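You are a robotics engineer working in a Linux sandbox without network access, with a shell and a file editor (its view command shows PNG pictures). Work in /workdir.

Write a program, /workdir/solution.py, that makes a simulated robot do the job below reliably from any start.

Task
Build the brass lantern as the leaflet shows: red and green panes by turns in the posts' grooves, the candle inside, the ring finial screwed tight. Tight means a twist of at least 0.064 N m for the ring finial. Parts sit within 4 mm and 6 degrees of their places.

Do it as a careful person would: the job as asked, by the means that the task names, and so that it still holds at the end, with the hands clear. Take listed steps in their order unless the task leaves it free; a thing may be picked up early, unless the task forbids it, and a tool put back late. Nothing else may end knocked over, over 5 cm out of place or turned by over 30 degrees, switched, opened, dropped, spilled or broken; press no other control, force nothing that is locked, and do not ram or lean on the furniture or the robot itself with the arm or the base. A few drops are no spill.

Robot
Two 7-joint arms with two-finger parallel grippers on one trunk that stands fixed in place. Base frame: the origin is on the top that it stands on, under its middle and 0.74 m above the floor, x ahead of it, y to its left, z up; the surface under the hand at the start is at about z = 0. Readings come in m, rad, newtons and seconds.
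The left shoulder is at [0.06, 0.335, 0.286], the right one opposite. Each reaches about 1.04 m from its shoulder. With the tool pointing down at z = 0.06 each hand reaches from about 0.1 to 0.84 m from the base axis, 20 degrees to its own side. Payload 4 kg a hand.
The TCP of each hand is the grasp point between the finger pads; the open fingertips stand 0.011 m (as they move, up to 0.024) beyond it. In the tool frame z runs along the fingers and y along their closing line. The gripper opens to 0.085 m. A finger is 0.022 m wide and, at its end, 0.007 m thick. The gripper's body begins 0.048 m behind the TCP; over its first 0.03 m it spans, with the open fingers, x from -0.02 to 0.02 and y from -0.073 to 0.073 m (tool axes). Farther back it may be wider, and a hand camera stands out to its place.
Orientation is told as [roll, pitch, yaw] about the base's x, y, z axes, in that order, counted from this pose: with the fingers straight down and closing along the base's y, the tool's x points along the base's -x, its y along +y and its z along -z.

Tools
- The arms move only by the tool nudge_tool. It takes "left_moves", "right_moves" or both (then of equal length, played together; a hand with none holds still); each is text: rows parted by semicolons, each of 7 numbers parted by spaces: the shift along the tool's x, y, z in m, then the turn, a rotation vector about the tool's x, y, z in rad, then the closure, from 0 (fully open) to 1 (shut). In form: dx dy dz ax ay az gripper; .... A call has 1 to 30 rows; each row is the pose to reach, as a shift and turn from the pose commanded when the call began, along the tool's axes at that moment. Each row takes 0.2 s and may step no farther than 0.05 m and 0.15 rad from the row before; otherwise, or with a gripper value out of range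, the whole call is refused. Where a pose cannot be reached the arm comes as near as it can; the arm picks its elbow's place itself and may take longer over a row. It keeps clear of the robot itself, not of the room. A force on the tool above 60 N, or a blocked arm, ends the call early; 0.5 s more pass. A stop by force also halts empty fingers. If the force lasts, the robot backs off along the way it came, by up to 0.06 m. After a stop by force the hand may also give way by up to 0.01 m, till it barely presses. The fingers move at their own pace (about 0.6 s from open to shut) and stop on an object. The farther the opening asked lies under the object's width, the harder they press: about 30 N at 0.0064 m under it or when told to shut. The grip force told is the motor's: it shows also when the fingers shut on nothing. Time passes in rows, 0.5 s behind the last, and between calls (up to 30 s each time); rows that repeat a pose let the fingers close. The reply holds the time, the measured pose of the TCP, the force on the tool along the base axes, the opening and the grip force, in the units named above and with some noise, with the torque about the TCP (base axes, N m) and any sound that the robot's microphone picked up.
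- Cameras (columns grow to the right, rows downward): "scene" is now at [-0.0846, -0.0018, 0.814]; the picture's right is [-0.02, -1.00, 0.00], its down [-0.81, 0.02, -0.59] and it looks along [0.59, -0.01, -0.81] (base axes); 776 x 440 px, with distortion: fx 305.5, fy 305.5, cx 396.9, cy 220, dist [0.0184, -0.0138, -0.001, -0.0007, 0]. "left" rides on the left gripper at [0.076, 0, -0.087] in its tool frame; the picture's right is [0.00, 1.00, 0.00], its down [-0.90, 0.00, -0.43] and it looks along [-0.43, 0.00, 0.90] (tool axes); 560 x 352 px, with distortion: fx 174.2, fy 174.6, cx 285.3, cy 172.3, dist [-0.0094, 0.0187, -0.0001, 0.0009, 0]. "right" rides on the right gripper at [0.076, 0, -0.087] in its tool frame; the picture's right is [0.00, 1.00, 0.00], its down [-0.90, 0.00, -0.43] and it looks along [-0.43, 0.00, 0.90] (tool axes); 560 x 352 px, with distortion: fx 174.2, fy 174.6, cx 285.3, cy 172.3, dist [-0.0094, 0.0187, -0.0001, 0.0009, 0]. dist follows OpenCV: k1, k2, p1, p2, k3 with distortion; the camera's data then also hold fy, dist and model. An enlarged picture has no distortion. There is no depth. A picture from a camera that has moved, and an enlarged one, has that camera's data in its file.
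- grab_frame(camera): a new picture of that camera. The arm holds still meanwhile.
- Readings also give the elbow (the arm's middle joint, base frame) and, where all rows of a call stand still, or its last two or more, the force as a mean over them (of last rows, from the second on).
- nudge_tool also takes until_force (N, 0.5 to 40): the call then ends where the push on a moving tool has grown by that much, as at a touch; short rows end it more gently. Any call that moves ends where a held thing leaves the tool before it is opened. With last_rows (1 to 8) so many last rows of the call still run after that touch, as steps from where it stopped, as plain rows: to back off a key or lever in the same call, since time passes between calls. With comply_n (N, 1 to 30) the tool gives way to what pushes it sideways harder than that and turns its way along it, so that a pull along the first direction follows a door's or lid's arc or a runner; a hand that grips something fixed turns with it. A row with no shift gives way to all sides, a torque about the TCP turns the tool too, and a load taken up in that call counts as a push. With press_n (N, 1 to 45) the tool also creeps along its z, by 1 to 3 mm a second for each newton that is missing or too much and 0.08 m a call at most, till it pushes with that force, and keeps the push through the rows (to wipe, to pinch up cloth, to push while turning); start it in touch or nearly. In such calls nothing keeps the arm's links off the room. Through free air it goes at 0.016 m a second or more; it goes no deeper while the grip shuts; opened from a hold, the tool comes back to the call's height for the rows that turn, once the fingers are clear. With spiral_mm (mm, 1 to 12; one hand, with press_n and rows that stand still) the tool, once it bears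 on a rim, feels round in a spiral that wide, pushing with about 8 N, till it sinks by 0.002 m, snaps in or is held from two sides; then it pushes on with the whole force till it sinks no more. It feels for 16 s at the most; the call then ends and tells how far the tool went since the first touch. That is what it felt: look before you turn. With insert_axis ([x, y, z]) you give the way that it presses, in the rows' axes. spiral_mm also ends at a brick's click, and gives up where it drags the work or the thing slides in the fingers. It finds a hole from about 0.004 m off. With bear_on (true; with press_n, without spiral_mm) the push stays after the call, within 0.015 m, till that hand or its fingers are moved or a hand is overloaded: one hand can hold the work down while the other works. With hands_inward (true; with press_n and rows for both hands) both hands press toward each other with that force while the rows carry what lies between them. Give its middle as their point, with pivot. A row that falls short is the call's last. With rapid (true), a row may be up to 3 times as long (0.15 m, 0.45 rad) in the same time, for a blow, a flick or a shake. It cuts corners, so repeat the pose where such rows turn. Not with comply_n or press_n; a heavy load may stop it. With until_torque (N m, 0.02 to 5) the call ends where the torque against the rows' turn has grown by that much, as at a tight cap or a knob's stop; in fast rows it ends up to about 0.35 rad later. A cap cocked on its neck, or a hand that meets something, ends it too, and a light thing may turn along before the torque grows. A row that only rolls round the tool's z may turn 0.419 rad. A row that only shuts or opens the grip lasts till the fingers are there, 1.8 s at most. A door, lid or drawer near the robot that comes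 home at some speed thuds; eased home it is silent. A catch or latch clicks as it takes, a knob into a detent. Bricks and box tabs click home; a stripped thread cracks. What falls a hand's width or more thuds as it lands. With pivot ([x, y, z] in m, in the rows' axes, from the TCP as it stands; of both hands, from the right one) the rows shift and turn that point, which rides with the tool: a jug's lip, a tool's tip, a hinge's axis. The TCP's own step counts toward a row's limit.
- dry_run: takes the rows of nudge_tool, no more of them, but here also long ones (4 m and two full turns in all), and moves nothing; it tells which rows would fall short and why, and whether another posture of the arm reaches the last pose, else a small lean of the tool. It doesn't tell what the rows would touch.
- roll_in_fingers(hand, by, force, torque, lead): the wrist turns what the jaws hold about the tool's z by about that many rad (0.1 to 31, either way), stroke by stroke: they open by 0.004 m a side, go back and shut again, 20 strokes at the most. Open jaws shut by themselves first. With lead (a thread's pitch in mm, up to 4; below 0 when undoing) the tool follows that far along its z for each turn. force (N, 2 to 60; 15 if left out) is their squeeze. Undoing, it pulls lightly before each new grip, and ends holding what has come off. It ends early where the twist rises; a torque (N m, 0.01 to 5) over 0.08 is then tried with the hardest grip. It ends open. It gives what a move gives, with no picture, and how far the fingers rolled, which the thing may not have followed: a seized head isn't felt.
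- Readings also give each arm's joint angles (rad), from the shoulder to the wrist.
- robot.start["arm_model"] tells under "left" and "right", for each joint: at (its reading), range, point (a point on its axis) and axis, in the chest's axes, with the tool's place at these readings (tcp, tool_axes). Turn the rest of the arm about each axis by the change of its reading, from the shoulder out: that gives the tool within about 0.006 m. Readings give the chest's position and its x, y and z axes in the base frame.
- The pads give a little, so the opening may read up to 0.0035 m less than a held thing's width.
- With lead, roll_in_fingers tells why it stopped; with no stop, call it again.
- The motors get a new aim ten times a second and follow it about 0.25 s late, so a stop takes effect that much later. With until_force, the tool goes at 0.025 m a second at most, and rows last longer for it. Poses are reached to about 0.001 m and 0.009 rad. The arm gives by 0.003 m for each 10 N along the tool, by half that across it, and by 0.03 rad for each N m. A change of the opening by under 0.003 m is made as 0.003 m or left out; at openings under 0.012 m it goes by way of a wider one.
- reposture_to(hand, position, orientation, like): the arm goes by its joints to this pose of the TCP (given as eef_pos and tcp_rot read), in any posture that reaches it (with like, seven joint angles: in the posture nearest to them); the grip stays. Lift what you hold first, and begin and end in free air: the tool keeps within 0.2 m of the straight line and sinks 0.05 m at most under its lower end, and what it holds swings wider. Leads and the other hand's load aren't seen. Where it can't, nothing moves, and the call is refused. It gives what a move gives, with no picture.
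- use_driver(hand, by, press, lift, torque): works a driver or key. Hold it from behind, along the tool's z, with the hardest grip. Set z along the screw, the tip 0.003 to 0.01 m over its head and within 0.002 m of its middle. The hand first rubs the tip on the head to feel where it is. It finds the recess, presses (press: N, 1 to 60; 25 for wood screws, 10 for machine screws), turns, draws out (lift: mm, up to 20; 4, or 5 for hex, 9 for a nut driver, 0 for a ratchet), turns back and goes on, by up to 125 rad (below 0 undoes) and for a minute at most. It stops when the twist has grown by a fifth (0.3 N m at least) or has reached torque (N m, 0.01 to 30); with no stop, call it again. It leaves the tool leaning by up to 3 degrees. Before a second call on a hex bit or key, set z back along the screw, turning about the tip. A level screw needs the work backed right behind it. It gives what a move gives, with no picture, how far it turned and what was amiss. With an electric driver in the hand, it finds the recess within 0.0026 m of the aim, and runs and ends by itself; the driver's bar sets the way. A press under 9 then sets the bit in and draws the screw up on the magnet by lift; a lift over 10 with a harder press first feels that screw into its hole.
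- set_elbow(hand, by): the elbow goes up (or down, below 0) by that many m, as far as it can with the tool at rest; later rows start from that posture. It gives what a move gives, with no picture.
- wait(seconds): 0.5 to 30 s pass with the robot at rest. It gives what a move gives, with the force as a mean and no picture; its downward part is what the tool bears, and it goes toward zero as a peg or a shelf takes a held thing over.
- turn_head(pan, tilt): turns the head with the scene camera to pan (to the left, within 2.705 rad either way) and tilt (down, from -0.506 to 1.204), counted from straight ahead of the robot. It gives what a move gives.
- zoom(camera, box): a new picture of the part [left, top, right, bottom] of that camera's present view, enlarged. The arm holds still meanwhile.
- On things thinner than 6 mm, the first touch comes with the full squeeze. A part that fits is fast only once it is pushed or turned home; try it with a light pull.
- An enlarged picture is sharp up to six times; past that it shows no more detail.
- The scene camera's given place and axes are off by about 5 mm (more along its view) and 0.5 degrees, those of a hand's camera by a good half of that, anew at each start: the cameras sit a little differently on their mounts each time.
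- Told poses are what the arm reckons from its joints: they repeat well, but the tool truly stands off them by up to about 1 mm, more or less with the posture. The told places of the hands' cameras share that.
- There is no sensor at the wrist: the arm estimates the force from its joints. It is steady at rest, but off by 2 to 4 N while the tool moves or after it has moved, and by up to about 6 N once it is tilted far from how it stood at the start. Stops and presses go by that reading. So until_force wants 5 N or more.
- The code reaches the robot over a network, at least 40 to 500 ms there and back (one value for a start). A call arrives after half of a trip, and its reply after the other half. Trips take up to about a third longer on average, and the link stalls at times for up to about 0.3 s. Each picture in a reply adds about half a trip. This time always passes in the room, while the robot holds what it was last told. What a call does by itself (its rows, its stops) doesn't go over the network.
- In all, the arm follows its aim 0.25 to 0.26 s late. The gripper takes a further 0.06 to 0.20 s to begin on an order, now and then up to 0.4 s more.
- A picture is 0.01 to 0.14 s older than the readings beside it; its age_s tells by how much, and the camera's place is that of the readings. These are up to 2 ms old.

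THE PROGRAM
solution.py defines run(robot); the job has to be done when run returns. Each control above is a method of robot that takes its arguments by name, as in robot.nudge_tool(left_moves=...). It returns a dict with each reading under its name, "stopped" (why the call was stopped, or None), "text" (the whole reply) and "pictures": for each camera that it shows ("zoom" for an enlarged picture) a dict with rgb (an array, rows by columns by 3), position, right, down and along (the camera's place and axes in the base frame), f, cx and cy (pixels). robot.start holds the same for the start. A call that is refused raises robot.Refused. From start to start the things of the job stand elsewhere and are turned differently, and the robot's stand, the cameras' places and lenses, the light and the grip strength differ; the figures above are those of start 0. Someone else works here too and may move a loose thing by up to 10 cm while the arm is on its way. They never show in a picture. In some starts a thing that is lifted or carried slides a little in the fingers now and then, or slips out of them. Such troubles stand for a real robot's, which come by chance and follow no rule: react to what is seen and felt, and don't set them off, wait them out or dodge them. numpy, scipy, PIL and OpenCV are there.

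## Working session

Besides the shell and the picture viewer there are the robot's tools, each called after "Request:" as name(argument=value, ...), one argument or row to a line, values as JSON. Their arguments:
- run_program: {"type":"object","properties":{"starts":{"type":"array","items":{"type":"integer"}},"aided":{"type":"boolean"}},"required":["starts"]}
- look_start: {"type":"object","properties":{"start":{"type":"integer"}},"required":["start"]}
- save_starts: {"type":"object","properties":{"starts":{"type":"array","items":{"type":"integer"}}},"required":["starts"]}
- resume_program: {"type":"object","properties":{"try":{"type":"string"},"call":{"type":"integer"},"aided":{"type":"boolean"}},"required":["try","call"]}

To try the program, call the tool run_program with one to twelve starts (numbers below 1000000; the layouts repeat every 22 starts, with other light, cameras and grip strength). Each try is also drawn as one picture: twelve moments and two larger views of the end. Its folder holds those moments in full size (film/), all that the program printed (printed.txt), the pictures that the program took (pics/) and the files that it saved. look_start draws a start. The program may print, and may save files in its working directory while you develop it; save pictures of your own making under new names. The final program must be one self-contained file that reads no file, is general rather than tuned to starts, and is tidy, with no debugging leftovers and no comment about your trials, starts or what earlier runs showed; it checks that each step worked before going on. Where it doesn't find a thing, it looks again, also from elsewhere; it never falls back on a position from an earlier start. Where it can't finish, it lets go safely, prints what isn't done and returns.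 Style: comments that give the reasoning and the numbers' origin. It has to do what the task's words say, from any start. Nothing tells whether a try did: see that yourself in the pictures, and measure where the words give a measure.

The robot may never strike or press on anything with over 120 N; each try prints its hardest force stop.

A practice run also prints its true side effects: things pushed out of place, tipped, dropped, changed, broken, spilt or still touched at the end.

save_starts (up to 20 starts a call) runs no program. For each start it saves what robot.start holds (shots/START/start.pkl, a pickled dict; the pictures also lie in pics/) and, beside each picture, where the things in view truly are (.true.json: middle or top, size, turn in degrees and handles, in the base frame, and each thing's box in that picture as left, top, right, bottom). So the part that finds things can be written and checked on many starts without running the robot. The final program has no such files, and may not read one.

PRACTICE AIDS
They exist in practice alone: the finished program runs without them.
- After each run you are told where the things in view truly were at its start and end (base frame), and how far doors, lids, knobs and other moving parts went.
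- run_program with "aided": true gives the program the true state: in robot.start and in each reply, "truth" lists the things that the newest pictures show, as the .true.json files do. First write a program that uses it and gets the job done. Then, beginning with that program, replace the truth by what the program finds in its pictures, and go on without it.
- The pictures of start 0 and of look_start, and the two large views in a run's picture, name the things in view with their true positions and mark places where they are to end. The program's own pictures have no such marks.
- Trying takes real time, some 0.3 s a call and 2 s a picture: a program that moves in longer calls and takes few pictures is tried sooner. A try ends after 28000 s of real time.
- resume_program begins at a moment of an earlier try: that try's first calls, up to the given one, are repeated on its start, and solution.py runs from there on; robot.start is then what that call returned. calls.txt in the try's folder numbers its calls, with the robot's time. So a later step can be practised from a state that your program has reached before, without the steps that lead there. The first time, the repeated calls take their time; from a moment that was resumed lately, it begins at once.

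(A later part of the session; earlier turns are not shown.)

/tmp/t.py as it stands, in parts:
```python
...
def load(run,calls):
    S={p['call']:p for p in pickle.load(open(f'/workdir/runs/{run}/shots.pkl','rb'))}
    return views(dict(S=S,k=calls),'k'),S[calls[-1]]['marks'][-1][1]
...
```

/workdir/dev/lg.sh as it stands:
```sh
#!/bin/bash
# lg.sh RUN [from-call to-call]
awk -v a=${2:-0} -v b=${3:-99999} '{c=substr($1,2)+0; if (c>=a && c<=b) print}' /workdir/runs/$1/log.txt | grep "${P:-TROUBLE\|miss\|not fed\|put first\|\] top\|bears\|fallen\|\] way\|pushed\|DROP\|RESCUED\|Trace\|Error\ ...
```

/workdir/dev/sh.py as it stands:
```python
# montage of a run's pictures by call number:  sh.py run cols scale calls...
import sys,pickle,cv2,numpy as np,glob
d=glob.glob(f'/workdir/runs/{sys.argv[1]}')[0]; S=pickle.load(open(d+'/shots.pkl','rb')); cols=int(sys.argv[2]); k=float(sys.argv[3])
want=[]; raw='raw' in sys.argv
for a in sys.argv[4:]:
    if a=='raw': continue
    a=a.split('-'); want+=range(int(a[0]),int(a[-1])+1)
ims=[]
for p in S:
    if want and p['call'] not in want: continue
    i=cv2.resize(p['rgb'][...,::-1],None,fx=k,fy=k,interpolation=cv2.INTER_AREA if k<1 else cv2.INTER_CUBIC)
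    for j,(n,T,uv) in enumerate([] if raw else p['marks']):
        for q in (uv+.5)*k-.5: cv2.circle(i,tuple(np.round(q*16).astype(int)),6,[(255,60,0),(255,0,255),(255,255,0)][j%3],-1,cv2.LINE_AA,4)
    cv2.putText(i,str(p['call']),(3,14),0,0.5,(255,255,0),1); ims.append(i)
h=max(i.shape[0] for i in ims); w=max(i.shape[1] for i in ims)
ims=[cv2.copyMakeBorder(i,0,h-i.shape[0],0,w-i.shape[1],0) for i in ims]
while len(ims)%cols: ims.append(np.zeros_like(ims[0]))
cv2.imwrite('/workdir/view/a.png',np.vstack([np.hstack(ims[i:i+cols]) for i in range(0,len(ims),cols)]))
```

Request:
run_program(
  starts=[166,167,168,169,170,171,172,173,176,177,178,179],
  aided=false,
)

```text
start 166: the program ran to its end; ended at 978 s after 410 calls; force stops 0; side effects: none; picture: runs/043_start166/film.png
truly, at the start (base frame, m): lantern base middle [0.483, 0.014, 0.013], turned -137.0 degrees; grooved post middle [0.401, -0.26, 0.067], turned 0.0 degrees; grooved post middle [0.401, -0.207, 0.067], turned 0.0 degrees; grooved post middle [0.4, -0.154, 0.067], turned 0.0 degrees; grooved post middle [0.457, -0.26, 0.067], turned 0.0 degrees; grooved post middle [0.457, -0.207, 0.067], turned 0.0 degrees; grooved post middle [0.456, -0.154, 0.067], turned 0.0 degrees; red pane middle [0.564, 0.191, 0.058], turned 92.0 degrees; green pane middle [0.494, 0.189, 0.058], turned 92.0 degrees; red pane middle [0.529, 0.19, 0.058], turned 92.0 degrees; green pane middle [0.424, 0.187, 0.058], turned 92.0 degrees; red pane middle [0.389, 0.186, 0.058], turned 92.0 degrees; green pane middle [0.459, 0.188, 0.058], turned 92.0 degrees; candle cup middle [0.574, -0.425, 0.014], turned -177.0 degrees; lantern candle middle [0.545, -0.28, 0.039], turned 90.0 degrees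; lantern crown middle [0.469, 0.402, 0.022], turned -91.0 degrees
truly, at the end (base frame, m): lantern base middle [0.483, 0.014, 0.013], turned -137.0 degrees; grooved post middle [0.496, -0.043, 0.072], turned -78.0 degrees; grooved post middle [0.426, 0.032, 0.072], turned 163.0 degrees; grooved post middle [0.439, -0.026, 0.072], turned -137.0 degrees; grooved post middle [0.527, 0.055, 0.071], turned 42.0 degrees; grooved post middle [0.54, -0.003, 0.072], turned -17.0 degrees; grooved post middle [0.469, 0.073, 0.071], turned 103.0 degrees; red pane middle [0.52, -0.024, 0.076], turned 43.0 degrees; green pane middle [0.535, 0.027, 0.076], turned 102.0 degrees; red pane middle [0.431, 0.003, 0.076], turned 103.0 degrees; green pane middle [0.447, 0.054, 0.076], turned 43.0 degrees; red pane middle [0.498, 0.066, 0.076], turned 164.0 degrees; green pane middle [0.468, -0.036, 0.076], turned 164.0 degrees; candle cup middle [0.483, 0.015, 0.026], turned -125.0 degrees; lantern candle middle [0.482, 0.015, 0.049], turned 102.0 degrees; lantern crown middle [0.483, 0.015, 0.134], turned -80.0 degrees
Trouble: the finial is not where it was seen.
Trouble: the finial slipped out of the fingers.
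Trouble: the red pane is not where it was seen.
The lantern is built, and its finial is tight.

start 167: the program ran to its end; ended at 885 s after 366 calls; force stops 0; side effects: none; picture: runs/043_start167/film.png
truly, at the start (base frame, m): lantern base middle [0.566, 0.012, 0.013], turned 147.0 degrees; grooved post middle [0.449, -0.274, 0.067], turned 0.0 degrees; grooved post middle [0.449, -0.221, 0.067], turned 0.0 degrees; grooved post middle [0.449, -0.168, 0.067], turned 0.0 degrees; grooved post middle [0.505, -0.274, 0.067], turned 0.0 degrees; grooved post middle [0.505, -0.221, 0.067], turned 0.0 degrees; grooved post middle [0.505, -0.168, 0.067], turned 0.0 degrees; red pane middle [0.62, 0.225, 0.058], turned 87.0 degrees; green pane middle [0.55, 0.229, 0.058], turned 87.0 degrees; red pane middle [0.585, 0.227, 0.058], turned 87.0 degrees; green pane middle [0.48, 0.233, 0.058], turned 87.0 degrees; red pane middle [0.445, 0.234, 0.058], turned 87.0 degrees; green pane middle [0.515, 0.231, 0.058], turned 87.0 degrees; candle cup middle [0.549, -0.389, 0.022], turned -139.0 degrees; lantern candle middle [0.564, -0.289, 0.039], turned -31.0 degrees; lantern crown middle [0.495, 0.359, 0.022], turned -21.0 degrees
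truly, at the end (base frame, m): lantern base middle [0.566, 0.012, 0.013], turned 147.0 degrees; grooved post middle [0.619, 0.038, 0.071], turned 26.0 degrees; grooved post middle [0.569, 0.071, 0.071], turned 86.0 degrees; grooved post middle [0.616, -0.021, 0.071], turned -34.0 degrees; grooved post middle [0.516, 0.045, 0.071], turned 146.0 degrees; grooved post middle [0.562, -0.048, 0.071], turned -94.0 degrees; grooved post middle [0.512, -0.015, 0.071], turned -153.0 degrees; red pane middle [0.513, 0.015, 0.076], turned 87.0 degrees; green pane middle [0.619, 0.008, 0.076], turned 86.0 degrees; red pane middle [0.59, -0.036, 0.076], turned 26.0 degrees; green pane middle [0.542, 0.059, 0.076], turned 26.0 degrees; red pane middle [0.595, 0.056, 0.076], turned 146.0 degrees; green pane middle [0.537, -0.033, 0.076], turned 146.0 degrees; candle cup middle [0.565, 0.012, 0.026], turned -127.0 degrees; lantern candle middle [0.565, 0.012, 0.049], turned -4.0 degrees; lantern crown middle [0.566, 0.012, 0.134], turned -35.0 degrees
Trouble: the red pane is not where it was seen.
The lantern is built, and its finial is tight.

start 168: the program ran to its end; ended at 895 s after 362 calls; force stops 0; side effects: none; picture: runs/043_start168/film.png
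truly, at the start (base frame, m): lantern base middle [0.578, 0.02, 0.013], turned -43.0 degrees; grooved post middle [0.451, -0.26, 0.067], turned 0.0 degrees; grooved post middle [0.451, -0.207, 0.067], turned 0.0 degrees; grooved post middle [0.45, -0.154, 0.067], turned 0.0 degrees; grooved post middle [0.507, -0.26, 0.067], turned 0.0 degrees; grooved post middle [0.507, -0.207, 0.067], turned 0.0 degrees; grooved post middle [0.506, -0.154, 0.067], turned 0.0 degrees; red pane middle [0.617, 0.19, 0.058], turned 90.0 degrees; green pane middle [0.547, 0.19, 0.058], turned 90.0 degrees; red pane middle [0.582, 0.19, 0.058], turned 90.0 degrees; green pane middle [0.477, 0.19, 0.058], turned 90.0 degrees; red pane middle [0.442, 0.19, 0.058], turned 90.0 degrees; green pane middle [0.512, 0.19, 0.058], turned 90.0 degrees; candle cup middle [0.661, -0.388, 0.014], turned -14.0 degrees; lantern candle middle [0.618, -0.281, 0.039], turned 161.0 degrees; lantern crown middle [0.455, 0.353, 0.022], turned -145.0 degrees
truly, at the end (base frame, m): lantern base middle [0.578, 0.02, 0.013], turned -43.0 degrees; grooved post middle [0.635, 0.037, 0.071], turned 16.0 degrees; grooved post middle [0.592, 0.078, 0.071], turned 76.0 degrees; grooved post middle [0.621, -0.021, 0.071], turned -44.0 degrees; grooved post middle [0.535, 0.062, 0.071], turned 136.0 degrees; grooved post middle [0.564, -0.038, 0.071], turned -103.0 degrees; grooved post middle [0.521, 0.003, 0.071], turned -164.0 degrees; red pane middle [0.526, 0.032, 0.076], turned 76.0 degrees; green pane middle [0.63, 0.007, 0.076], turned 76.0 degrees; red pane middle [0.593, -0.031, 0.076], turned -164.0 degrees; green pane middle [0.563, 0.071, 0.076], turned -164.0 degrees; red pane middle [0.615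, 0.059, 0.076], turned 137.0 degrees; green pane middle [0.542, -0.018, 0.076], turned 136.0 degrees; candle cup middle [0.578, 0.02, 0.026], turned 2.0 degrees; lantern candle middle [0.578, 0.019, 0.049], turned 177.0 degrees; lantern crown middle [0.578, 0.02, 0.134], turned -165.0 degrees
The lantern is built, and its finial is tight.

start 169: the program ran to its end; ended at 967 s after 358 calls; force stops 0; side effects: none; picture: runs/043_start169/film.png
truly, at the start (base frame, m): lantern base middle [0.477, 0.053, 0.013], turned 89.0 degrees; grooved post middle [0.451, -0.21, 0.067], turned 0.0 degrees; grooved post middle [0.45, -0.157, 0.067], turned 0.0 degrees; grooved post middle [0.45, -0.104, 0.067], turned 0.0 degrees; grooved post middle [0.507, -0.21, 0.067], turned 0.0 degrees; grooved post middle [0.506, -0.157, 0.067], turned 0.0 degrees; grooved post middle [0.506, -0.104, 0.067], turned 0.0 degrees; red pane middle [0.611, 0.249, 0.058], turned 85.0 degrees; green pane middle [0.541, 0.255, 0.058], turned 85.0 degrees; red pane middle [0.576, 0.252, 0.058], turned 85.0 degrees; green pane middle [0.471, 0.261, 0.058], turned 85.0 degrees; red pane middle [0.436, 0.264, 0.058], turned 85.0 degrees; green pane middle [0.506, 0.258, 0.058], turned 85.0 degrees; candle cup middle [0.673, -0.369, 0.014], turned -17.0 degrees; lantern candle middle [0.653, -0.238, 0.031], turned -151.0 degrees; lantern crown middle [0.554, 0.404, 0.022], turned 112.0 degrees
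truly, at the end (base frame, m): lantern base middle [0.477, 0.053, 0.013], turned 89.0 degrees; grooved post middle [0.529, 0.081, 0.071], turned 28.0 degrees; grooved post middle [0.478, 0.113, 0.071], turned 88.0 degrees; grooved post middle [0.528, 0.021, 0.071], turned -32.0 degrees; grooved post middle [0.426, 0.084, 0.071], turned 148.0 degrees; grooved post middle [0.475, -0.007, 0.071], turned -92.0 degrees; grooved post middle [0.424, 0.024, 0.071], turned -151.0 degrees; red pane middle [0.423, 0.053, 0.076], turned 89.0 degrees; green pane middle [0.53, 0.051, 0.076], turned 89.0 degrees; red pane middle [0.502, 0.006, 0.076], turned 28.0 degrees; green pane middle [0.451, 0.099, 0.076], turned 28.0 degrees; red pane middle [0.504, 0.098, 0.076], turned 148.0 degrees; green pane middle [0.449, 0.007, 0.076], turned 149.0 degrees; candle cup middle [0.477, 0.053, 0.026], turned 12.0 degrees; lantern candle middle [0.477, 0.053, 0.049], turned -122.0 degrees; lantern crown middle [0.476, 0.053, 0.134], turned 87.0 degrees
The lantern is built, and its finial is tight.

start 170: the program ran to its end; ended at 889 s after 354 calls; force stops 0; side effects: none; picture: runs/043_start170/film.png
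truly, at the start (base frame, m): lantern base middle [0.457, -0.03, 0.013], turned -87.0 degrees; grooved post middle [0.45, -0.31, 0.067], turned 0.0 degrees; grooved post middle [0.45, -0.257, 0.067], turned 0.0 degrees; grooved post middle [0.45, -0.204, 0.067], turned 0.0 degrees; grooved post middle [0.506, -0.31, 0.067], turned 0.0 degrees; grooved post middle [0.506, -0.257, 0.067], turned 0.0 degrees; grooved post middle [0.506, -0.204, 0.067], turned 0.0 degrees; red pane middle [0.608, 0.151, 0.058], turned 85.0 degrees; green pane middle [0.539, 0.158, 0.058], turned 85.0 degrees; red pane middle [0.573, 0.155, 0.058], turned 85.0 degrees; green pane middle [0.469, 0.164, 0.058], turned 85.0 degrees; red pane middle [0.434, 0.167, 0.058], turned 85.0 degrees; green pane middle [0.504, 0.161, 0.058], turned 85.0 degrees; candle cup middle [0.57, -0.478, 0.014], turned 168.0 degrees; lantern candle middle [0.632, -0.34, 0.039], turned -30.0 degrees; lantern crown middle [0.555, 0.319, 0.022], turned 76.0 degrees
truly, at the end (base frame, m): lantern base middle [0.457, -0.03, 0.013], turned -87.0 degrees; grooved post middle [0.508, 0.002, 0.071], turned 32.0 degrees; grooved post middle [0.454, 0.029, 0.071], turned 92.0 degrees; grooved post middle [0.51, -0.058, 0.071], turned -28.0 degrees; grooved post middle [0.404, -0.003, 0.071], turned 152.0 degrees; grooved post middle [0.46, -0.09, 0.072], turned -88.0 degrees; grooved post middle [0.407, -0.063, 0.071], turned -148.0 degrees; red pane middle [0.486, -0.075, 0.076], turned 33.0 degrees; green pane middle [0.51, -0.028, 0.076], turned 92.0 degrees; red pane middle [0.404, -0.033, 0.076], turned 93.0 degrees; green pane middle [0.428, 0.014, 0.076], turned 32.0 degrees; red pane middle [0.481,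 0.017, 0.076], turned 153.0 degrees; green pane middle [0.433, -0.077, 0.076], turned 152.0 degrees; candle cup middle [0.457, -0.031, 0.026], turned -160.0 degrees; lantern candle middle [0.457, -0.03, 0.049], turned 2.0 degrees; lantern crown middle [0.457, -0.03, 0.134], turned 91.0 degrees
The lantern is built, and its finial is tight.

start 171: the program ran to its end; ended at 979 s after 369 calls; force stops 0; side effects: none; picture: runs/043_start171/film.png
truly, at the start (base frame, m): lantern base middle [0.49, -0.096, 0.013], turned -122.0 degrees; grooved post middle [0.451, -0.36, 0.067], turned 0.0 degrees; grooved post middle [0.451, -0.307, 0.067], turned 0.0 degrees; grooved post middle [0.451, -0.254, 0.067], turned 0.0 degrees; grooved post middle [0.507, -0.36, 0.067], turned 0.0 degrees; grooved post middle [0.507, -0.307, 0.067], turned 0.0 degrees; grooved post middle [0.507, -0.254, 0.067], turned 0.0 degrees; red pane middle [0.614, 0.096, 0.058], turned 86.0 degrees; green pane middle [0.544, 0.1, 0.058], turned 86.0 degrees; red pane middle [0.579, 0.098, 0.058], turned 86.0 degrees; green pane middle [0.474, 0.105, 0.058], turned 86.0 degrees; red pane middle [0.439, 0.107, 0.058], turned 86.0 degrees; green pane middle [0.509, 0.102, 0.058], turned 86.0 degrees; candle cup middle [0.438, -0.505, 0.018], turned -49.0 degrees; lantern candle middle [0.621, -0.39, 0.039], turned 111.0 degrees; lantern crown middle [0.553, 0.324, 0.021], turned 69.0 degrees
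truly, at the end (base frame, m): lantern base middle [0.49, -0.096, 0.013], turned -122.0 degrees; grooved post middle [0.521, -0.045, 0.071], turned 57.0 degrees; grooved post middle [0.55, -0.098, 0.071], turned -3.0 degrees; grooved post middle [0.462, -0.043, 0.071], turned 117.0 degrees; grooved post middle [0.518, -0.148, 0.071], turned -63.0 degrees; grooved post middle [0.43, -0.093, 0.071], turned 177.0 degrees; grooved post middle [0.458, -0.146, 0.071], turned -123.0 degrees; red pane middle [0.535, -0.124, 0.076], turned 57.0 degrees; green pane middle [0.537, -0.071, 0.076], turned 117.0 degrees; red pane middle [0.443, -0.121, 0.076], turned 118.0 degrees; green pane middle [0.445, -0.067, 0.076], turned 58.0 degrees; red pane middle [0.491, -0.042, 0.076], turned 178.0 degrees; green pane middle [0.488, -0.149, 0.076], turned 177.0 degrees; candle cup middle [0.491, -0.096, 0.026], turned 8.0 degrees; lantern candle middle [0.49, -0.096, 0.049], turned 139.0 degrees; lantern crown middle [0.49, -0.096, 0.134], turned 56.0 degrees
Trouble: the red pane is not where it was seen.
Trouble: the red pane is not where it was seen.
The lantern is built, and its finial is tight.

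start 172: the program ran to its end; ended at 1027 s after 427 calls; force stops 0; side effects: none; picture: runs/043_start172/film.png
truly, at the start (base frame, m): lantern base middle [0.558, 0.011, 0.013], turned -68.0 degrees; grooved post middle [0.451, -0.26, 0.067], turned 0.0 degrees; grooved post middle [0.451, -0.207, 0.067], turned 0.0 degrees; grooved post middle [0.45, -0.154, 0.067], turned 0.0 degrees; grooved post middle [0.507, -0.26, 0.067], turned 0.0 degrees; grooved post middle [0.507, -0.207, 0.067], turned 0.0 degrees; grooved post middle [0.506, -0.154, 0.067], turned 0.0 degrees; red pane middle [0.612, 0.186, 0.058], turned 87.0 degrees; green pane middle [0.542, 0.189, 0.058], turned 87.0 degrees; red pane middle [0.577, 0.188, 0.058], turned 87.0 degrees; green pane middle [0.472, 0.192, 0.058], turned 87.0 degrees; red pane middle [0.437, 0.194, 0.058], turned 87.0 degrees; green pane middle [0.507, 0.191, 0.058], turned 87.0 degrees; candle cup middle [0.68, -0.378, 0.014], turned -150.0 degrees; lantern candle middle [0.678, -0.29, 0.011], turned 90.0 degrees; lantern crown middle [0.593, 0.373, 0.021], turned 16.0 degrees
truly, at the end (base frame, m): lantern base middle [0.558, 0.011, 0.013], turned -68.0 degrees; grooved post middle [0.594, 0.058, 0.071], turned 52.0 degrees; grooved post middle [0.617, 0.003, 0.071], turned -8.0 degrees; grooved post middle [0.535, 0.066, 0.071], turned 111.0 degrees; grooved post middle [0.58, -0.045, 0.071], turned -68.0 degrees; grooved post middle [0.498, 0.019, 0.071], turned 173.0 degrees; grooved post middle [0.521, -0.036, 0.071], turned -129.0 degrees; red pane middle [0.599, -0.022, 0.076], turned 52.0 degrees; green pane middle [0.55, -0.042, 0.076], turned 171.0 degrees; red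 pane middle [0.509, -0.01, 0.076], turned -68.0 degrees; green pane middle [0.515, 0.043, 0.076], turned 52.0 degrees; red pane middle [0.565, 0.063, 0.076], turned 171.0 degrees; green pane middle [0.606, 0.031, 0.076], turned -68.0 degrees; candle cup middle [0.558, 0.012, 0.026], turned -128.0 degrees; lantern candle middle [0.557, 0.012, 0.049], turned 79.0 degrees; lantern crown middle [0.558, 0.011, 0.134], turned -10.0 degrees
Trouble: the finial slipped out of the fingers.
Trouble: the green pane slipped out of the fingers.
The lantern is built, and its finial is tight.

start 173: the program ran to its end; ended at 1023 s after 413 calls; force stops 0; side effects: none; picture: runs/043_start173/film.png
truly, at the start (base frame, m): lantern base middle [0.416, 0.052, 0.013], turned 39.0 degrees; grooved post middle [0.401, -0.21, 0.067], turned 0.0 degrees; grooved post middle [0.4, -0.157, 0.067], turned 0.0 degrees; grooved post middle [0.4, -0.104, 0.067], turned 0.0 degrees; grooved post middle [0.457, -0.21, 0.067], turned 0.0 degrees; grooved post middle [0.456, -0.157, 0.067], turned 0.0 degrees; grooved post middle [0.456, -0.104, 0.067], turned 0.0 degrees; red pane middle [0.572, 0.266, 0.058], turned 89.0 degrees; green pane middle [0.502, 0.267, 0.058], turned 89.0 degrees; red pane middle [0.537, 0.266, 0.058], turned 89.0 degrees; green pane middle [0.432, 0.268, 0.058], turned 89.0 degrees; red pane middle [0.397, 0.269, 0.058], turned 89.0 degrees; green pane middle [0.467, 0.267, 0.058], turned 89.0 degrees; candle cup middle [0.639, -0.359, 0.014], turned 131.0 degrees; lantern candle middle [0.566, -0.237, 0.039], turned 92.0 degrees; lantern crown middle [0.452, 0.417, 0.022], turned 89.0 degrees
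truly, at the end (base frame, m): lantern base middle [0.416, 0.052, 0.013], turned 39.0 degrees; grooved post middle [0.369, 0.014, 0.071], turned -141.0 degrees; grooved post middle [0.426, -0.007, 0.071], turned -81.0 degrees; grooved post middle [0.36, 0.073, 0.071], turned 158.0 degrees; grooved post middle [0.462, 0.09, 0.071], turned 39.0 degrees; grooved post middle [0.406, 0.111, 0.071], turned 99.0 degrees; grooved post middle [0.472, 0.031, 0.071], turned -21.0 degrees; red pane middle [0.45, 0.011, 0.076], turned 39.0 degrees; green pane middle [0.468, 0.061, 0.076], turned 99.0 degrees; red pane middle [0.363, 0.044, 0.076], turned 99.0 degrees; green pane middle [0.382, 0.093, 0.076], turned 39.0 degrees; red pane middle [0.434, 0.102, 0.076], turned 159.0 degrees; green pane middle [0.397, 0.002, 0.076], turned 159.0 degrees; candle cup middle [0.417, 0.053, 0.026], turned 170.0 degrees; lantern candle middle [0.417, 0.053, 0.049], turned 102.0 degrees; lantern crown middle [0.416, 0.052, 0.134], turned 98.0 degrees
Trouble: the finial is not where it was seen.
Trouble: the post binds in its rack.
The lantern is built, and its finial is tight.

start 176: the program ran to its end; ended at 1011 s after 471 calls; force stops 0; side effects: none; picture: runs/043_start176/film.png
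truly, at the start (base frame, m): lantern base middle [0.514, 0.006, 0.013], turned 30.0 degrees; grooved post middle [0.451, -0.26, 0.067], turned 0.0 degrees; grooved post middle [0.451, -0.207, 0.067], turned 0.0 degrees; grooved post middle [0.45, -0.154, 0.067], turned 0.0 degrees; grooved post middle [0.507, -0.26, 0.067], turned 0.0 degrees; grooved post middle [0.507, -0.207, 0.067], turned 0.0 degrees; grooved post middle [0.506, -0.154, 0.067], turned 0.0 degrees; red pane middle [0.61, 0.181, 0.058], turned 85.0 degrees; green pane middle [0.54, 0.187, 0.058], turned 85.0 degrees; red pane middle [0.575, 0.184, 0.058], turned 85.0 degrees; green pane middle [0.471, 0.193, 0.058], turned 85.0 degrees; red pane middle [0.436, 0.196, 0.058], turned 85.0 degrees; green pane middle [0.506, 0.19, 0.058], turned 85.0 degrees; candle cup middle [0.553, -0.425, 0.014], turned 164.0 degrees; lantern candle middle [0.629, -0.242, 0.039], turned 143.0 degrees; lantern crown middle [0.427, 0.352, 0.021], turned -157.0 degrees
truly, at the end (base frame, m): lantern base middle [0.514, 0.006, 0.013], turned 30.0 degrees; grooved post middle [0.514, -0.054, 0.072], turned -88.0 degrees; grooved post middle [0.566, 0.037, 0.071], turned 29.0 degrees; grooved post middle [0.462, -0.024, 0.071], turned -150.0 degrees; grooved post middle [0.514, 0.067, 0.071], turned 90.0 degrees; grooved post middle [0.566, -0.023, 0.071], turned -29.0 degrees; grooved post middle [0.462, 0.037, 0.071], turned 151.0 degrees; red pane middle [0.461, 0.007, 0.076], turned 88.0 degrees; green pane middle [0.567, 0.007, 0.076], turned 90.0 degrees; red pane middle [0.541, -0.04, 0.076], turned 30.0 degrees; green pane middle [0.488, 0.054, 0.076], turned 30.0 degrees; red pane middle [0.541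, 0.053, 0.076], turned 151.0 degrees; green pane middle [0.487, -0.04, 0.076], turned 148.0 degrees; candle cup middle [0.514, 0.006, 0.026], turned -150.0 degrees; lantern candle middle [0.515, 0.007, 0.049], turned 143.0 degrees; lantern crown middle [0.514, 0.006, 0.134], turned -150.0 degrees
Trouble: the post binds in its rack.
Trouble: the post binds in its rack.
Trouble: the finial slipped out of the fingers.
Trouble: the fingers met something on their way to the finial.
Trouble: the finial lies on its side.
Trouble: the fingers met something on their way to the finial.
Trouble: the finial lies on its side.
Trouble: the fingers met something on their way to the finial.
Trouble: the finial lies on its side.
Trouble: the fingers met something on their way to the finial.
Trouble: the finial lies on its side.
Trouble: the fingers met something on their way to the finial.
Trouble: the finial lies on its side.
Trouble: the fingers met something on their way to the finial.
Not done. Not in place: 1 x finial.

start 177: the program ran to its end; ended at 899 s after 347 calls; force stops 0; side effects: none; picture: runs/043_start177/film.png
truly, at the start (base frame, m): lantern base middle [0.544, -0.047, 0.013], turned -153.0 degrees; grooved post middle [0.451, -0.31, 0.067], turned 0.0 degrees; grooved post middle [0.451, -0.257, 0.067], turned 0.0 degrees; grooved post middle [0.451, -0.204, 0.067], turned 0.0 degrees; grooved post middle [0.507, -0.31, 0.067], turned 0.0 degrees; grooved post middle [0.507, -0.257, 0.067], turned 0.0 degrees; grooved post middle [0.507, -0.204, 0.067], turned 0.0 degrees; red pane middle [0.604, 0.124, 0.058], turned 76.0 degrees; green pane middle [0.536, 0.14, 0.058], turned 76.0 degrees; red pane middle [0.57, 0.132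, 0.058], turned 76.0 degrees; green pane middle [0.468, 0.157, 0.058], turned 76.0 degrees; red pane middle [0.434, 0.165, 0.058], turned 76.0 degrees; green pane middle [0.502, 0.149, 0.058], turned 76.0 degrees; candle cup middle [0.678, -0.426, 0.014], turned 152.0 degrees; lantern candle middle [0.611, -0.289, 0.039], turned 56.0 degrees; lantern crown middle [0.588, 0.345, 0.022], turned 177.0 degrees
truly, at the end (base frame, m): lantern base middle [0.544, -0.047, 0.013], turned -153.0 degrees; grooved post middle [0.598, -0.021, 0.071], turned 26.0 degrees; grooved post middle [0.547, 0.012, 0.071], turned 86.0 degrees; grooved post middle [0.594, -0.08, 0.071], turned -33.0 degrees; grooved post middle [0.494, -0.015, 0.071], turned 146.0 degrees; grooved post middle [0.541, -0.107, 0.071], turned -93.0 degrees; grooved post middle [0.491, -0.074, 0.071], turned -154.0 degrees; red pane middle [0.569, -0.095, 0.076], turned 27.0 degrees; green pane middle [0.597, -0.05, 0.076], turned 86.0 degrees; red pane middle [0.491, -0.045, 0.076], turned 86.0 degrees; green pane middle [0.519, 0.0, 0.076], turned 26.0 degrees; red pane middle [0.573, -0.003, 0.076], turned 147.0 degrees; green pane middle [0.515, -0.092, 0.076], turned 147.0 degrees; candle cup middle [0.544, -0.047, 0.026], turned 179.0 degrees; lantern candle middle [0.544, -0.046, 0.049], turned 82.0 degrees; lantern crown middle [0.544, -0.048, 0.134], turned 145.0 degrees
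The lantern is built, and its finial is tight.

start 178: the program ran to its end; ended at 1001 s after 405 calls; force stops 0; side effects: none; picture: runs/043_start178/film.png
truly, at the start (base frame, m): lantern base middle [0.567, 0.034, 0.013], turned -18.0 degrees; grooved post middle [0.447, -0.271, 0.067], turned -2.0 degrees; grooved post middle [0.448, -0.218, 0.067], turned -2.0 degrees; grooved post middle [0.45, -0.165, 0.067], turned -2.0 degrees; grooved post middle [0.503, -0.273, 0.067], turned -2.0 degrees; grooved post middle [0.504, -0.22, 0.067], turned -2.0 degrees; grooved post middle [0.506, -0.167, 0.067], turned -2.0 degrees; red pane middle [0.618, 0.233, 0.058], turned 102.0 degrees; green pane middle [0.549, 0.219, 0.058], turned 102.0 degrees; red pane middle [0.584, 0.226, 0.058], turned 102.0 degrees; green pane middle [0.481, 0.205, 0.058], turned 102.0 degrees; red pane middle [0.447, 0.198, 0.058], turned 102.0 degrees; green pane middle [0.515, 0.212, 0.058], turned 102.0 degrees; candle cup middle [0.57, -0.4, 0.022], turned -163.0 degrees; lantern candle middle [0.616, -0.252, 0.039], turned -1.0 degrees; lantern crown middle [0.436, 0.34, 0.022], turned 130.0 degrees
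truly, at the end (base frame, m): lantern base middle [0.567, 0.034, 0.013], turned -18.0 degrees; grooved post middle [0.624, 0.016, 0.071], turned -19.0 degrees; grooved post middle [0.555, 0.092, 0.071], turned 102.0 degrees; grooved post middle [0.612, 0.074, 0.071], turned 41.0 degrees; grooved post middle [0.58, -0.025, 0.071], turned -78.0 degrees; grooved post middle [0.51, 0.052, 0.071], turned 162.0 degrees; grooved post middle [0.523, -0.006, 0.071], turned -139.0 degrees; red pane middle [0.604, -0.005, 0.076], turned 42.0 degrees; green pane middle [0.619, 0.045, 0.076], turned 101.0 degrees; red pane middle [0.515, 0.022, 0.076], turned 102.0 degrees; green pane middle [0.531, 0.073, 0.076], turned 42.0 degrees; red pane middle [0.583, 0.085, 0.076], turned 163.0 degrees; green pane middle [0.551, -0.017, 0.076], turned 163.0 degrees; candle cup middle [0.568, 0.034, 0.026], turned -136.0 degrees; lantern candle middle [0.568, 0.034, 0.049], turned 11.0 degrees; lantern crown middle [0.567, 0.034, 0.134], turned 160.0 degrees
Trouble: the red pane is not where it was seen.
Trouble: the finial is not where it was seen.
The lantern is built, and its finial is tight.

start 179: the program ran to its end; ended at 1031 s after 379 calls; force stops 0; side effects: none; picture: runs/043_start179/film.png
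truly, at the start (base frame, m): lantern base middle [0.453, -0.001, 0.013], turned 2.0 degrees; grooved post middle [0.451, -0.26, 0.067], turned 0.0 degrees; grooved post middle [0.451, -0.207, 0.067], turned 0.0 degrees; grooved post middle [0.45, -0.154, 0.067], turned 0.0 degrees; grooved post middle [0.507, -0.26, 0.067], turned 0.0 degrees; grooved post middle [0.507, -0.207, 0.067], turned 0.0 degrees; grooved post middle [0.506, -0.154, 0.067], turned 0.0 degrees; red pane middle [0.62, 0.201, 0.058], turned 91.0 degrees; green pane middle [0.55, 0.201, 0.058], turned 91.0 degrees; red pane middle [0.585, 0.201, 0.058], turned 91.0 degrees; green pane middle [0.48, 0.2, 0.058], turned 91.0 degrees; red pane middle [0.445, 0.2, 0.058], turned 91.0 degrees; green pane middle [0.515, 0.2, 0.058], turned 91.0 degrees; candle cup middle [0.677, -0.401, 0.014], turned -135.0 degrees; lantern candle middle [0.626, -0.302, 0.039], turned -27.0 degrees; lantern crown middle [0.591, 0.383, 0.021], turned 43.0 degrees
truly, at the end (base frame, m): lantern base middle [0.453, -0.001, 0.013], turned 2.0 degrees; grooved post middle [0.481, 0.051, 0.071], turned 61.0 degrees; grooved post middle [0.513, 0.0, 0.071], turned 1.0 degrees; grooved post middle [0.425, -0.054, 0.072], turned -119.0 degrees; grooved post middle [0.421, 0.049, 0.072], turned 122.0 degrees; grooved post middle [0.484, -0.052, 0.071], turned -59.0 degrees; grooved post middle [0.393, -0.003, 0.071], turned -179.0 degrees; red pane middle [0.405, 0.023, 0.076], turned 62.0 degrees; green pane middle [0.5, -0.026, 0.076], turned 62.0 degrees; red pane middle [0.455, -0.055, 0.076], turned 1.0 degrees; green pane middle [0.451, 0.052, 0.076], turned -178.0 degrees; red pane middle [0.498, 0.027,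 0.076], turned 121.0 degrees; green pane middle [0.407, -0.029, 0.076], turned 122.0 degrees; candle cup middle [0.453, -0.001, 0.026], turned -88.0 degrees; lantern candle middle [0.453, -0.001, 0.049], turned -29.0 degrees; lantern crown middle [0.452, -0.001, 0.134], turned 1.0 degrees
Trouble: the post slipped out of the fingers.
The lantern is built, and its finial is tight.
```

```bash
cd /workdir; for r in runs/043_*; do echo "$(basename $r): $(grep '\] weight' $r/log.txt | awk '{print $4}' | tr '\n' ' ')"; done; P='TROUBLE\|plan \|set down\|believe finial\|survey finial\|weight\|gripped' W=190 dev/lg.sh 043_start176 | awk '{c=substr($1,2)+0; if (c<200 || c>340) print}' | head -90
```

```text
043_start166: 1.4 -0.4 0.6 0.6 0.8 1.5 0.8 0.0 1.1 1.4 2.3 0.8 
043_start167: 0.4 1.1 1.7 0.7 -1.1 -0.7 1.6 -0.7 -1.2 2.2 0.4 0.8 
043_start168: -0.4 -0.4 1.9 1.4 0.2 1.6 -0.4 0.2 0.9 0.6 -0.6 1.0 
043_start169: 0.7 1.7 0.4 0.0 0.0 -0.3 1.3 1.0 0.6 0.9 1.1 2.5 
043_start170: 1.1 2.1 -0.9 1.1 0.4 0.2 2.2 0.1 1.8 0.5 0.9 -0.8 
043_start171: 2.1 0.7 -2.0 0.8 1.1 -0.6 1.1 1.0 0.2 0.1 0.5 1.0 
043_start172: 1.3 1.5 2.1 2.4 1.1 -1.2 0.3 1.9 1.3 0.6 -1.1 1.4 
043_start173: 0.6 2.3 0.9 -0.3 3.7 0.7 0.8 3.0 1.6 0.6 1.5 0.4 -0.4 
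043_start176: 4.0 -1.5 3.6 2.6 2.8 -0.4 1.2 2.3 0.7 0.7 1.1 2.3 1.3 2.9 
043_start177: 0.0 -1.1 0.6 1.1 -0.1 0.5 0.0 1.1 2.4 1.3 0.3 0.1 
043_start178: -1.6 -1.6 -1.1 -0.8 1.3 -0.8 -0.4 0.9 2.5 0.1 1.6 1.2 
043_start179: -0.7 0.8 1.0 0.9 1.9 1.0 0.6 1.9 0.6 0.7 2.4 0.7 
[47 92] survey finial [(0.68, '[ 612.  -213.    17.9] y-63.4 t90.0')]
[49 104] believe finial 0.71 tint 1.0 [ 612.  -212.3   20.9] y-89.8 t90.3 [-1.   -0.01 -0.  ]
[51 106] believe finial 0.74 tint 1.0 [ 612.  -212.4   21.9] y-89.7 t90.4 [-1.   -0.01 -0.01]
[51 106] plan 2.74 False [ 580.5 -306.    21.9] y26.6 t90.0 stand 0.47
[56 115] gripped 0.0276 [ 591.5 -212.    32.1] y0.6 t179.6
[58 122] set down [ 580.2 -305.1   21.7] y-44.7 t90.1
[62 128] believe finial 0.71 tint 0.96 [ 573.5 -304.9   23.1] y1.0 t89.0 [ 0.01 -1.    0.02]
[64 130] believe finial 0.71 tint 0.95 [ 573.6 -305.    21.7] y0.4 t89.7 [ 0.   -1.    0.01]
[64 130] plan 0.64 True [ 580.5 -266.     8. ] y-67.5 t0.0 stand 0.47
[69 141] gripped 0.0273 [ 573.1 -330.5   34.6] y-90.1 t155.5
[72 154] set down [ 580.4 -265.8    8.1] y-67.4 t0.4
[76 162] believe finial 0.83 tint 0.85 [ 582.3 -266.2    8.4] y157.4 t5.1 [-0.09 -0.    1.  ]
[78 164] believe finial 0.66 tint 0.97 [ 579.7 -266.6    7.6] y157.1 t1.2 [0.01 0.02 1.  ]
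[85 176] gripped 0.0289 [ 551.8 -424.1   35.9] y-1.4 t179.7
[99 197] gripped 0.0208 [ 627.2 -241.1   72.8] y45.0 t179.8
[112 219] gripped 0.0156 [ 449.7 -260.   125.5] y89.9 t179.4
[113 220] weight 4.0 post
[113 220] TROUBLE the post binds in its rack
[116 227] set down [ 450.3 -260.     8.5] y-0.1 t0.3
[129 280] gripped 0.0156 [ 448.8 -207.5  124.8] y90.2 t179.5
[130 281] weight -1.5 post
[142 298] gripped 0.0156 [ 448.6 -155.1  125.2] y89.9 t179.6
[143 300] weight 3.6 post
[143 300] TROUBLE the post binds in its rack
[146 307] set down [ 450.1 -154.5    8.2] y-0.0 t0.4
[159 350] gripped 0.0156 [ 505.1 -260.1  126.1] y-89.5 t179.8
[160 351] weight 2.6 post
[172 371] gripped 0.0156 [ 503.7 -207.   125.4] y90.3 t179.6
[173 372] weight 2.8 post
[185 391] gripped 0.0156 [ 503.5 -153.8  125.8] y-89.6 t179.7
[186 393] weight -0.4 post
[198 415] gripped 0.0156 [ 447.6 -260.7  125.9] y-89.6 t179.8
[199 416] weight 1.2 post
[355 810] gripped 0.0237 [ 475.2 -337.1   90.7] y30.4 t179.6
[364 824] believe finial 0.84 tint 0.91 [ 577.3 -266.5    8.8] y157.1 t3.5 [0.06 0.01 1.  ]
[366 827] believe finial 0.67 tint 0.95 [ 578.8 -266.3    7.9] y157.1 t0.2 [0. 0. 1.]
[369 832] gripped 0.0276 [ 578.7 -266.1   43.5] y22.1 t179.7
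[370 834] TROUBLE the finial slipped out of the fingers
[381 846] survey finial [(0.55, '[ 527.5 -270.    17.9] y10.0 t90.0')]
[383 851] believe finial 0.7 tint 0.96 [ 531.9 -270.5   22.8] y15.1 t89.7 [-0.26  0.96  0.01]
[385 853] believe finial 0.68 tint 0.96 [ 532.1 -270.7   21.8] y15.7 t90.6 [-0.26  0.96 -0.01]
[385 853] plan 0.91 True [ 608. -326.    8.] y-112.5 t0.0 stand 0.05
[389 863] TROUBLE the fingers met something on their way to the finial
[394 870] survey finial [(0.55, '[ 527.7 -254.2    4. ] y22.5 t0.0')]
[396 875] believe finial 0.71 tint 0.96 [ 531.8 -270.4   22.7] y15.2 t89.8 [-0.26  0.96  0.  ]
[396 875] TROUBLE the finial lies on its side
[399 879] believe finial 0.7 tint 0.96 [ 532.  -270.5   23. ] y15.1 t89.5 [-0.27  0.96  0.01]
[401 881] believe finial 0.68 tint 0.96 [ 532.1 -270.6   22. ] y15.6 t90.4 [-0.26  0.96 -0.01]
[401 881] plan 2.5 True [ 608. -356.    8.] y-112.5 t0.0 stand 0.06
[405 891] TROUBLE the fingers met something on their way to the finial
[410 898] survey finial [(0.56, '[ 527.5 -254.9    4. ] y0.0 t0.0')]
[412 903] believe finial 0.7 tint 0.96 [ 531.8 -270.5   22.8] y15.0 t89.4 [-0.26  0.96  0.01]
[412 903] TROUBLE the finial lies on its side
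[415 907] believe finial 0.7 tint 0.96 [ 532.  -270.4   22.9] y14.8 t89.3 [-0.26  0.96  0.01]
[417 910] believe finial 0.69 tint 0.96 [ 532.1 -270.5   22. ] y15.4 t90.2 [-0.26  0.96 -0.  ]
[417 910] plan 3.05 False [ 479.5 -333.7   21.9] y139.1 t90.0 stand 0.06
[421 919] TROUBLE the fingers met something on their way to the finial
[426 926] survey finial [(0.56, '[ 527.5 -255.1    4. ] y0.0 t0.0')]
[428 930] believe finial 0.7 tint 0.96 [ 531.7 -270.4   22.8] y15.0 t89.5 [-0.26  0.96  0.01]
[428 930] TROUBLE the finial lies on its side
[431 935] believe finial 0.71 tint 0.96 [ 531.9 -270.4   22.8] y15.1 t89.7 [-0.26  0.96  0.  ]
[433 938] believe finial 0.67 tint 0.96 [ 532.  -270.6   22.4] y15.4 t90.3 [-0.26  0.97 -0.  ]
[433 938] plan 3.15 False [ 517.8 -374.5   21.9] y-175.9 t90.0 stand 0.06
[437 948] TROUBLE the fingers met something on their way to the finial
[442 956] survey finial [(0.56, '[ 527.5 -255.     4. ] y22.5 t0.0')]
[444 961] believe finial 0.71 tint 0.96 [ 532.  -270.3   22.8] y15.0 t89.5 [-0.26  0.96  0.01]
[444 961] TROUBLE the finial lies on its side
[447 964] believe finial 0.71 tint 0.96 [ 532.  -270.3   22.9] y15.1 t89.6 [-0.26  0.96  0.01]
[449 967] believe finial 0.63 tint 0.96 [ 532.2 -270.6   22.1] y15.5 t90.6 [-0.26  0.97 -0.01]
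[449 967] plan 3.46 False [ 517.8 -374.5   21.9] y-175.9 t90.0 stand 0.06
[453 977] TROUBLE the fingers met something on their way to the finial
[458 984] survey finial [(0.55, '[ 527.8 -254.9    4. ] y0.0 t0.0')]
[460 988] believe finial 0.71 tint 0.96 [ 532.  -270.3   22.9] y15.2 t89.6 [-0.27  0.96  0.01]
[460 988] TROUBLE the finial lies on its side
[463 993] believe finial 0.69 tint 0.96 [ 532.1 -270.3   23.3] y15.0 t89.5 [-0.26  0.96  0.01]
[465 995] believe finial 0.68 tint 0.96 [ 532.2 -270.4   22.5] y15.4 t90.2 [-0.26  0.96 -0.  ]
[465 995] plan 3.47 False [ 517.8 -374.5   21.9] y-175.9 t90.0 stand 0.06
[469 1006] TROUBLE the fingers met something on their way to the finial
```

View /workdir/runs/043_start176/film.png

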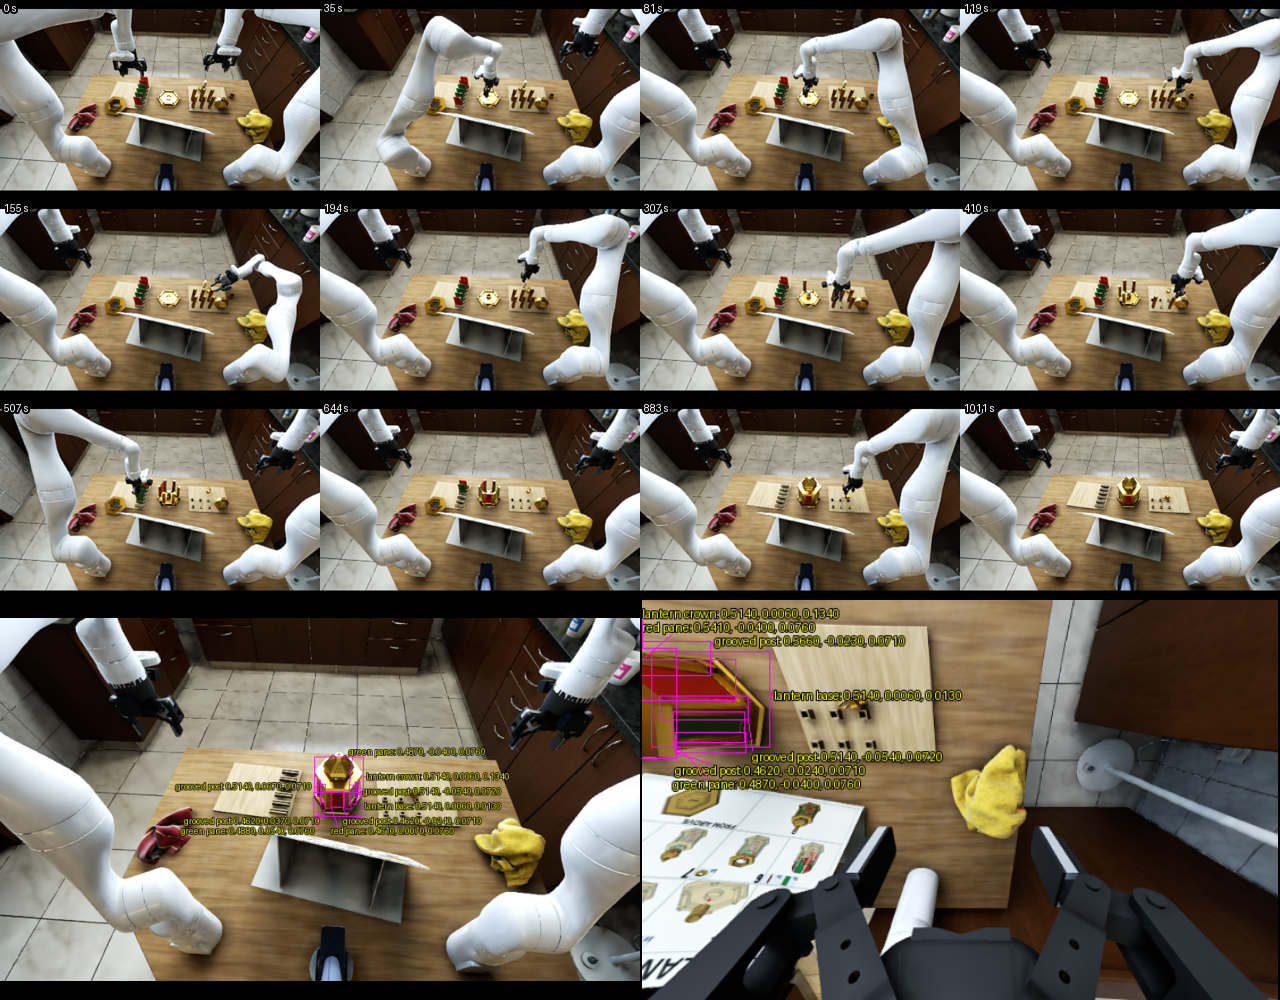

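```bash
cd /workdir; python3 dev/sh.py 043_start176 2 1 383 385 401 417; P='nudge\|plan' W=150 dev/lg.sh 043_start176 385 422; python3 - <<'E'
import pickle,numpy as np
S=pickle.load(open('/workdir/runs/043_start176/states.pkl','rb')); print(sorted(S)); s=S[max(S)]
print((np.array(s['holders'])[:,:3,3]*1000).round(1))
E
grep -n "HOLDER" dev/src/b_shapes.py; P='believe post' dev/lg.sh 043_start176
```

```text
[385 853] plan 0.91 True [ 608. -326.    8.] y-112.5 t0.0 stand 0.05
[387 860]    . nudge r [ 0.523  -0.2329  0.0616] F [1.7, -0.6, 0.6] M [0.22, 0.2, -0.1] w 0.0387 q7 0.902  
[388 861]    . nudge r [ 0.5227 -0.2329  0.0618] F [2.1, 0.0, 0.5] M [0.15, 0.24, -0.14] w 0.0387 q7 0.901  
[389 863]    . nudge r [ 0.5253 -0.2406  0.0445] F [0.9, -0.1, 1.6] M [0.21, 0.23, 0.05] w 0.0393 q7 0.883 stopped in row 7 (right hand): the force on
[390 864]    . nudge r [ 0.5202 -0.2236  0.0803] F [2.6, -0.2, -1.6] M [0.01, 0.32, -0.14] w 0.0387 q7 0.908  
[391 869]    . nudge r [ 0.4978 -0.1949  0.3298] F [-1.1, 0.2, 1.2] M [0.18, -0.14, 0.04] w 0.0387 q7 -0.293  
[393 870]    . nudge r [ 0.5459 -0.3146  0.3305] F [0.5, -1.0, 1.0] M [0.21, 0.08, 0.03] w 0.0387 q7 -0.005  
[395 875]    . nudge r [ 0.4552 -0.2842  0.1892] F [2.0, -0.2, 2.2] M [0.14, 0.21, 0.11] w 0.0499 q7 0.25  
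[397 877]    . nudge r [ 0.4546 -0.2841  0.2302] F [-1.2, 0.9, 0.5] M [-0.14, -0.19, -0.03] w 0.0499 q7 0.255  
[398 879]    . nudge r [ 0.4598 -0.2947  0.1901] F [0.0, -0.9, 1.4] M [0.19, 0.03, -0.07] w 0.0499 q7 0.419  
[400 881]    . nudge r [ 0.5286 -0.2546  0.0869] F [0.4, -0.7, 0.1] M [0.19, 0.1, -0.01] w 0.0499 q7 0.344  
[401 881] plan 2.5 True [ 608. -356.    8.] y-112.5 t0.0 stand 0.06
[403 888]    . nudge r [ 0.5232 -0.2333  0.0619] F [0.9, -0.1, 0.0] M [0.1, -0.02, 0.03] w 0.0387 q7 0.922  
[404 889]    . nudge r [ 0.5231 -0.2335  0.062 ] F [1.5, -0.8, 0.3] M [0.22, 0.07, -0.02] w 0.0387 q7 0.918  
[405 891]    . nudge r [ 0.5254 -0.2401  0.0441] F [-0.7, -2.2, 2.0] M [0.5, 0.17, 0.06] w 0.0393 q7 0.904 stopped in row 7 (right hand): the force on
[406 892]    . nudge r [ 0.5211 -0.224   0.08  ] F [0.8, -1.1, -0.6] M [0.28, 0.01, -0.04] w 0.0387 q7 0.934  
[407 897]    . nudge r [ 0.4987 -0.1947  0.3303] F [-0.6, -0.7, 0.7] M [0.37, -0.15, 0.09] w 0.0387 q7 -0.29  
[409 898]    . nudge r [ 0.5482 -0.3156  0.33  ] F [1.0, 0.2, 0.1] M [0.06, 0.13, -0.03] w 0.0387 q7 0.005  
[411 903]    . nudge r [ 0.4516 -0.2346  0.1891] F [0.0, -0.6, 3.4] M [0.18, 0.01, 0.15] w 0.0499 q7 -0.476  
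[413 904]    . nudge r [ 0.4521 -0.2341  0.2295] F [-0.3, 0.3, 0.7] M [0.02, 0.05, -0.11] w 0.0499 q7 -0.48  
[414 907]    . nudge r [ 0.4588 -0.2951  0.1899] F [-2.1, 0.0, 2.4] M [-0.04, -0.33, 0.14] w 0.0499 q7 0.431  
[416 910]    . nudge r [ 0.5298 -0.2546  0.0883] F [1.4, 0.0, 1.2] M [0.08, 0.2, 0.08] w 0.0499 q7 0.368  
[417 910] plan 3.05 False [ 479.5 -333.7   21.9] y139.1 t90.0 stand 0.06
[419 916]    . nudge r [ 0.5279 -0.2509  0.0619] F [0.8, -0.2, 1.5] M [0.25, -0.01, -0.11] w 0.0387 q7 1.494  
[420 917]    . nudge r [ 0.5275 -0.2512  0.062 ] F [1.3, -0.1, 0.6] M [0.19, 0.11, -0.07] w 0.0387 q7 1.485  
[421 919]    . nudge r [ 0.5286 -0.2504  0.0447] F [0.1, -0.2, 3.2] M [0.05, 0.04, 0.08] w 0.0393 q7 1.485 stopped in row 6 (right hand): the force on
[422 920]    . nudge r [ 0.528  -0.2513  0.0845] F [0.5, -1.9, 0.6] M [0.31, -0.02, -0.15] w 0.0387 q7 1.497  
[78, 92, 107, 124, 137, 154, 167, 180, 193, 207, 222, 238, 253, 268, 283, 318, 333, 347, 362, 377, 390, 397, 406, 413, 422, 429, 438, 445, 454, 461]
[[ 505. -153.    9.]
 [ 451. -153.    9.]
 [ 451. -207.    9.]
 [ 451. -258.    9.]
 [ 505. -207.    9.]
 [ 505. -258.    9.]]
294:ROD, MOUTH, HOLDER, WRIST = draw_rod(), draw_mouth(), draw_holder(), draw_wrist()
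[109 214] believe post 0.57 tint 0.94 [ 450.5 -259.8    8.8] y-0.2 t0.3 [ 0. -0.  1.]
[126 275] believe post 0.57 tint 0.94 [ 450.2 -207.8    8.4] y-0.0 t0.3 [ 0. -0.  1.]
[139 294] believe post 0.59 tint 0.93 [ 450.  -154.8    8.4] y-0.0 t0.3 [ 0. -0.  1.]
[156 345] believe post 0.66 tint 0.98 [ 505.8 -259.6    8.6] y0.6 t0.3 [ 0. -0.  1.]
[169 366] believe post 0.66 tint 0.95 [ 505.5 -207.2    8.5] y-0.1 t0.4 [-0.   -0.01  1.  ]
[182 387] believe post 0.58 tint 0.95 [ 504.8 -153.4    8.5] y0.3 t0.4 [ 0.   -0.01  1.  ]
[195 410] believe post 0.65 tint 0.98 [ 448.8 -260.1    8.9] y0.4 t0.4 [ 0.   -0.01  1.  ]
[210 441] believe post 0.64 tint 0.94 [ 448.1 -153.8    8.4] y0.6 t0.4 [ 0.   -0.01  1.  ]
```

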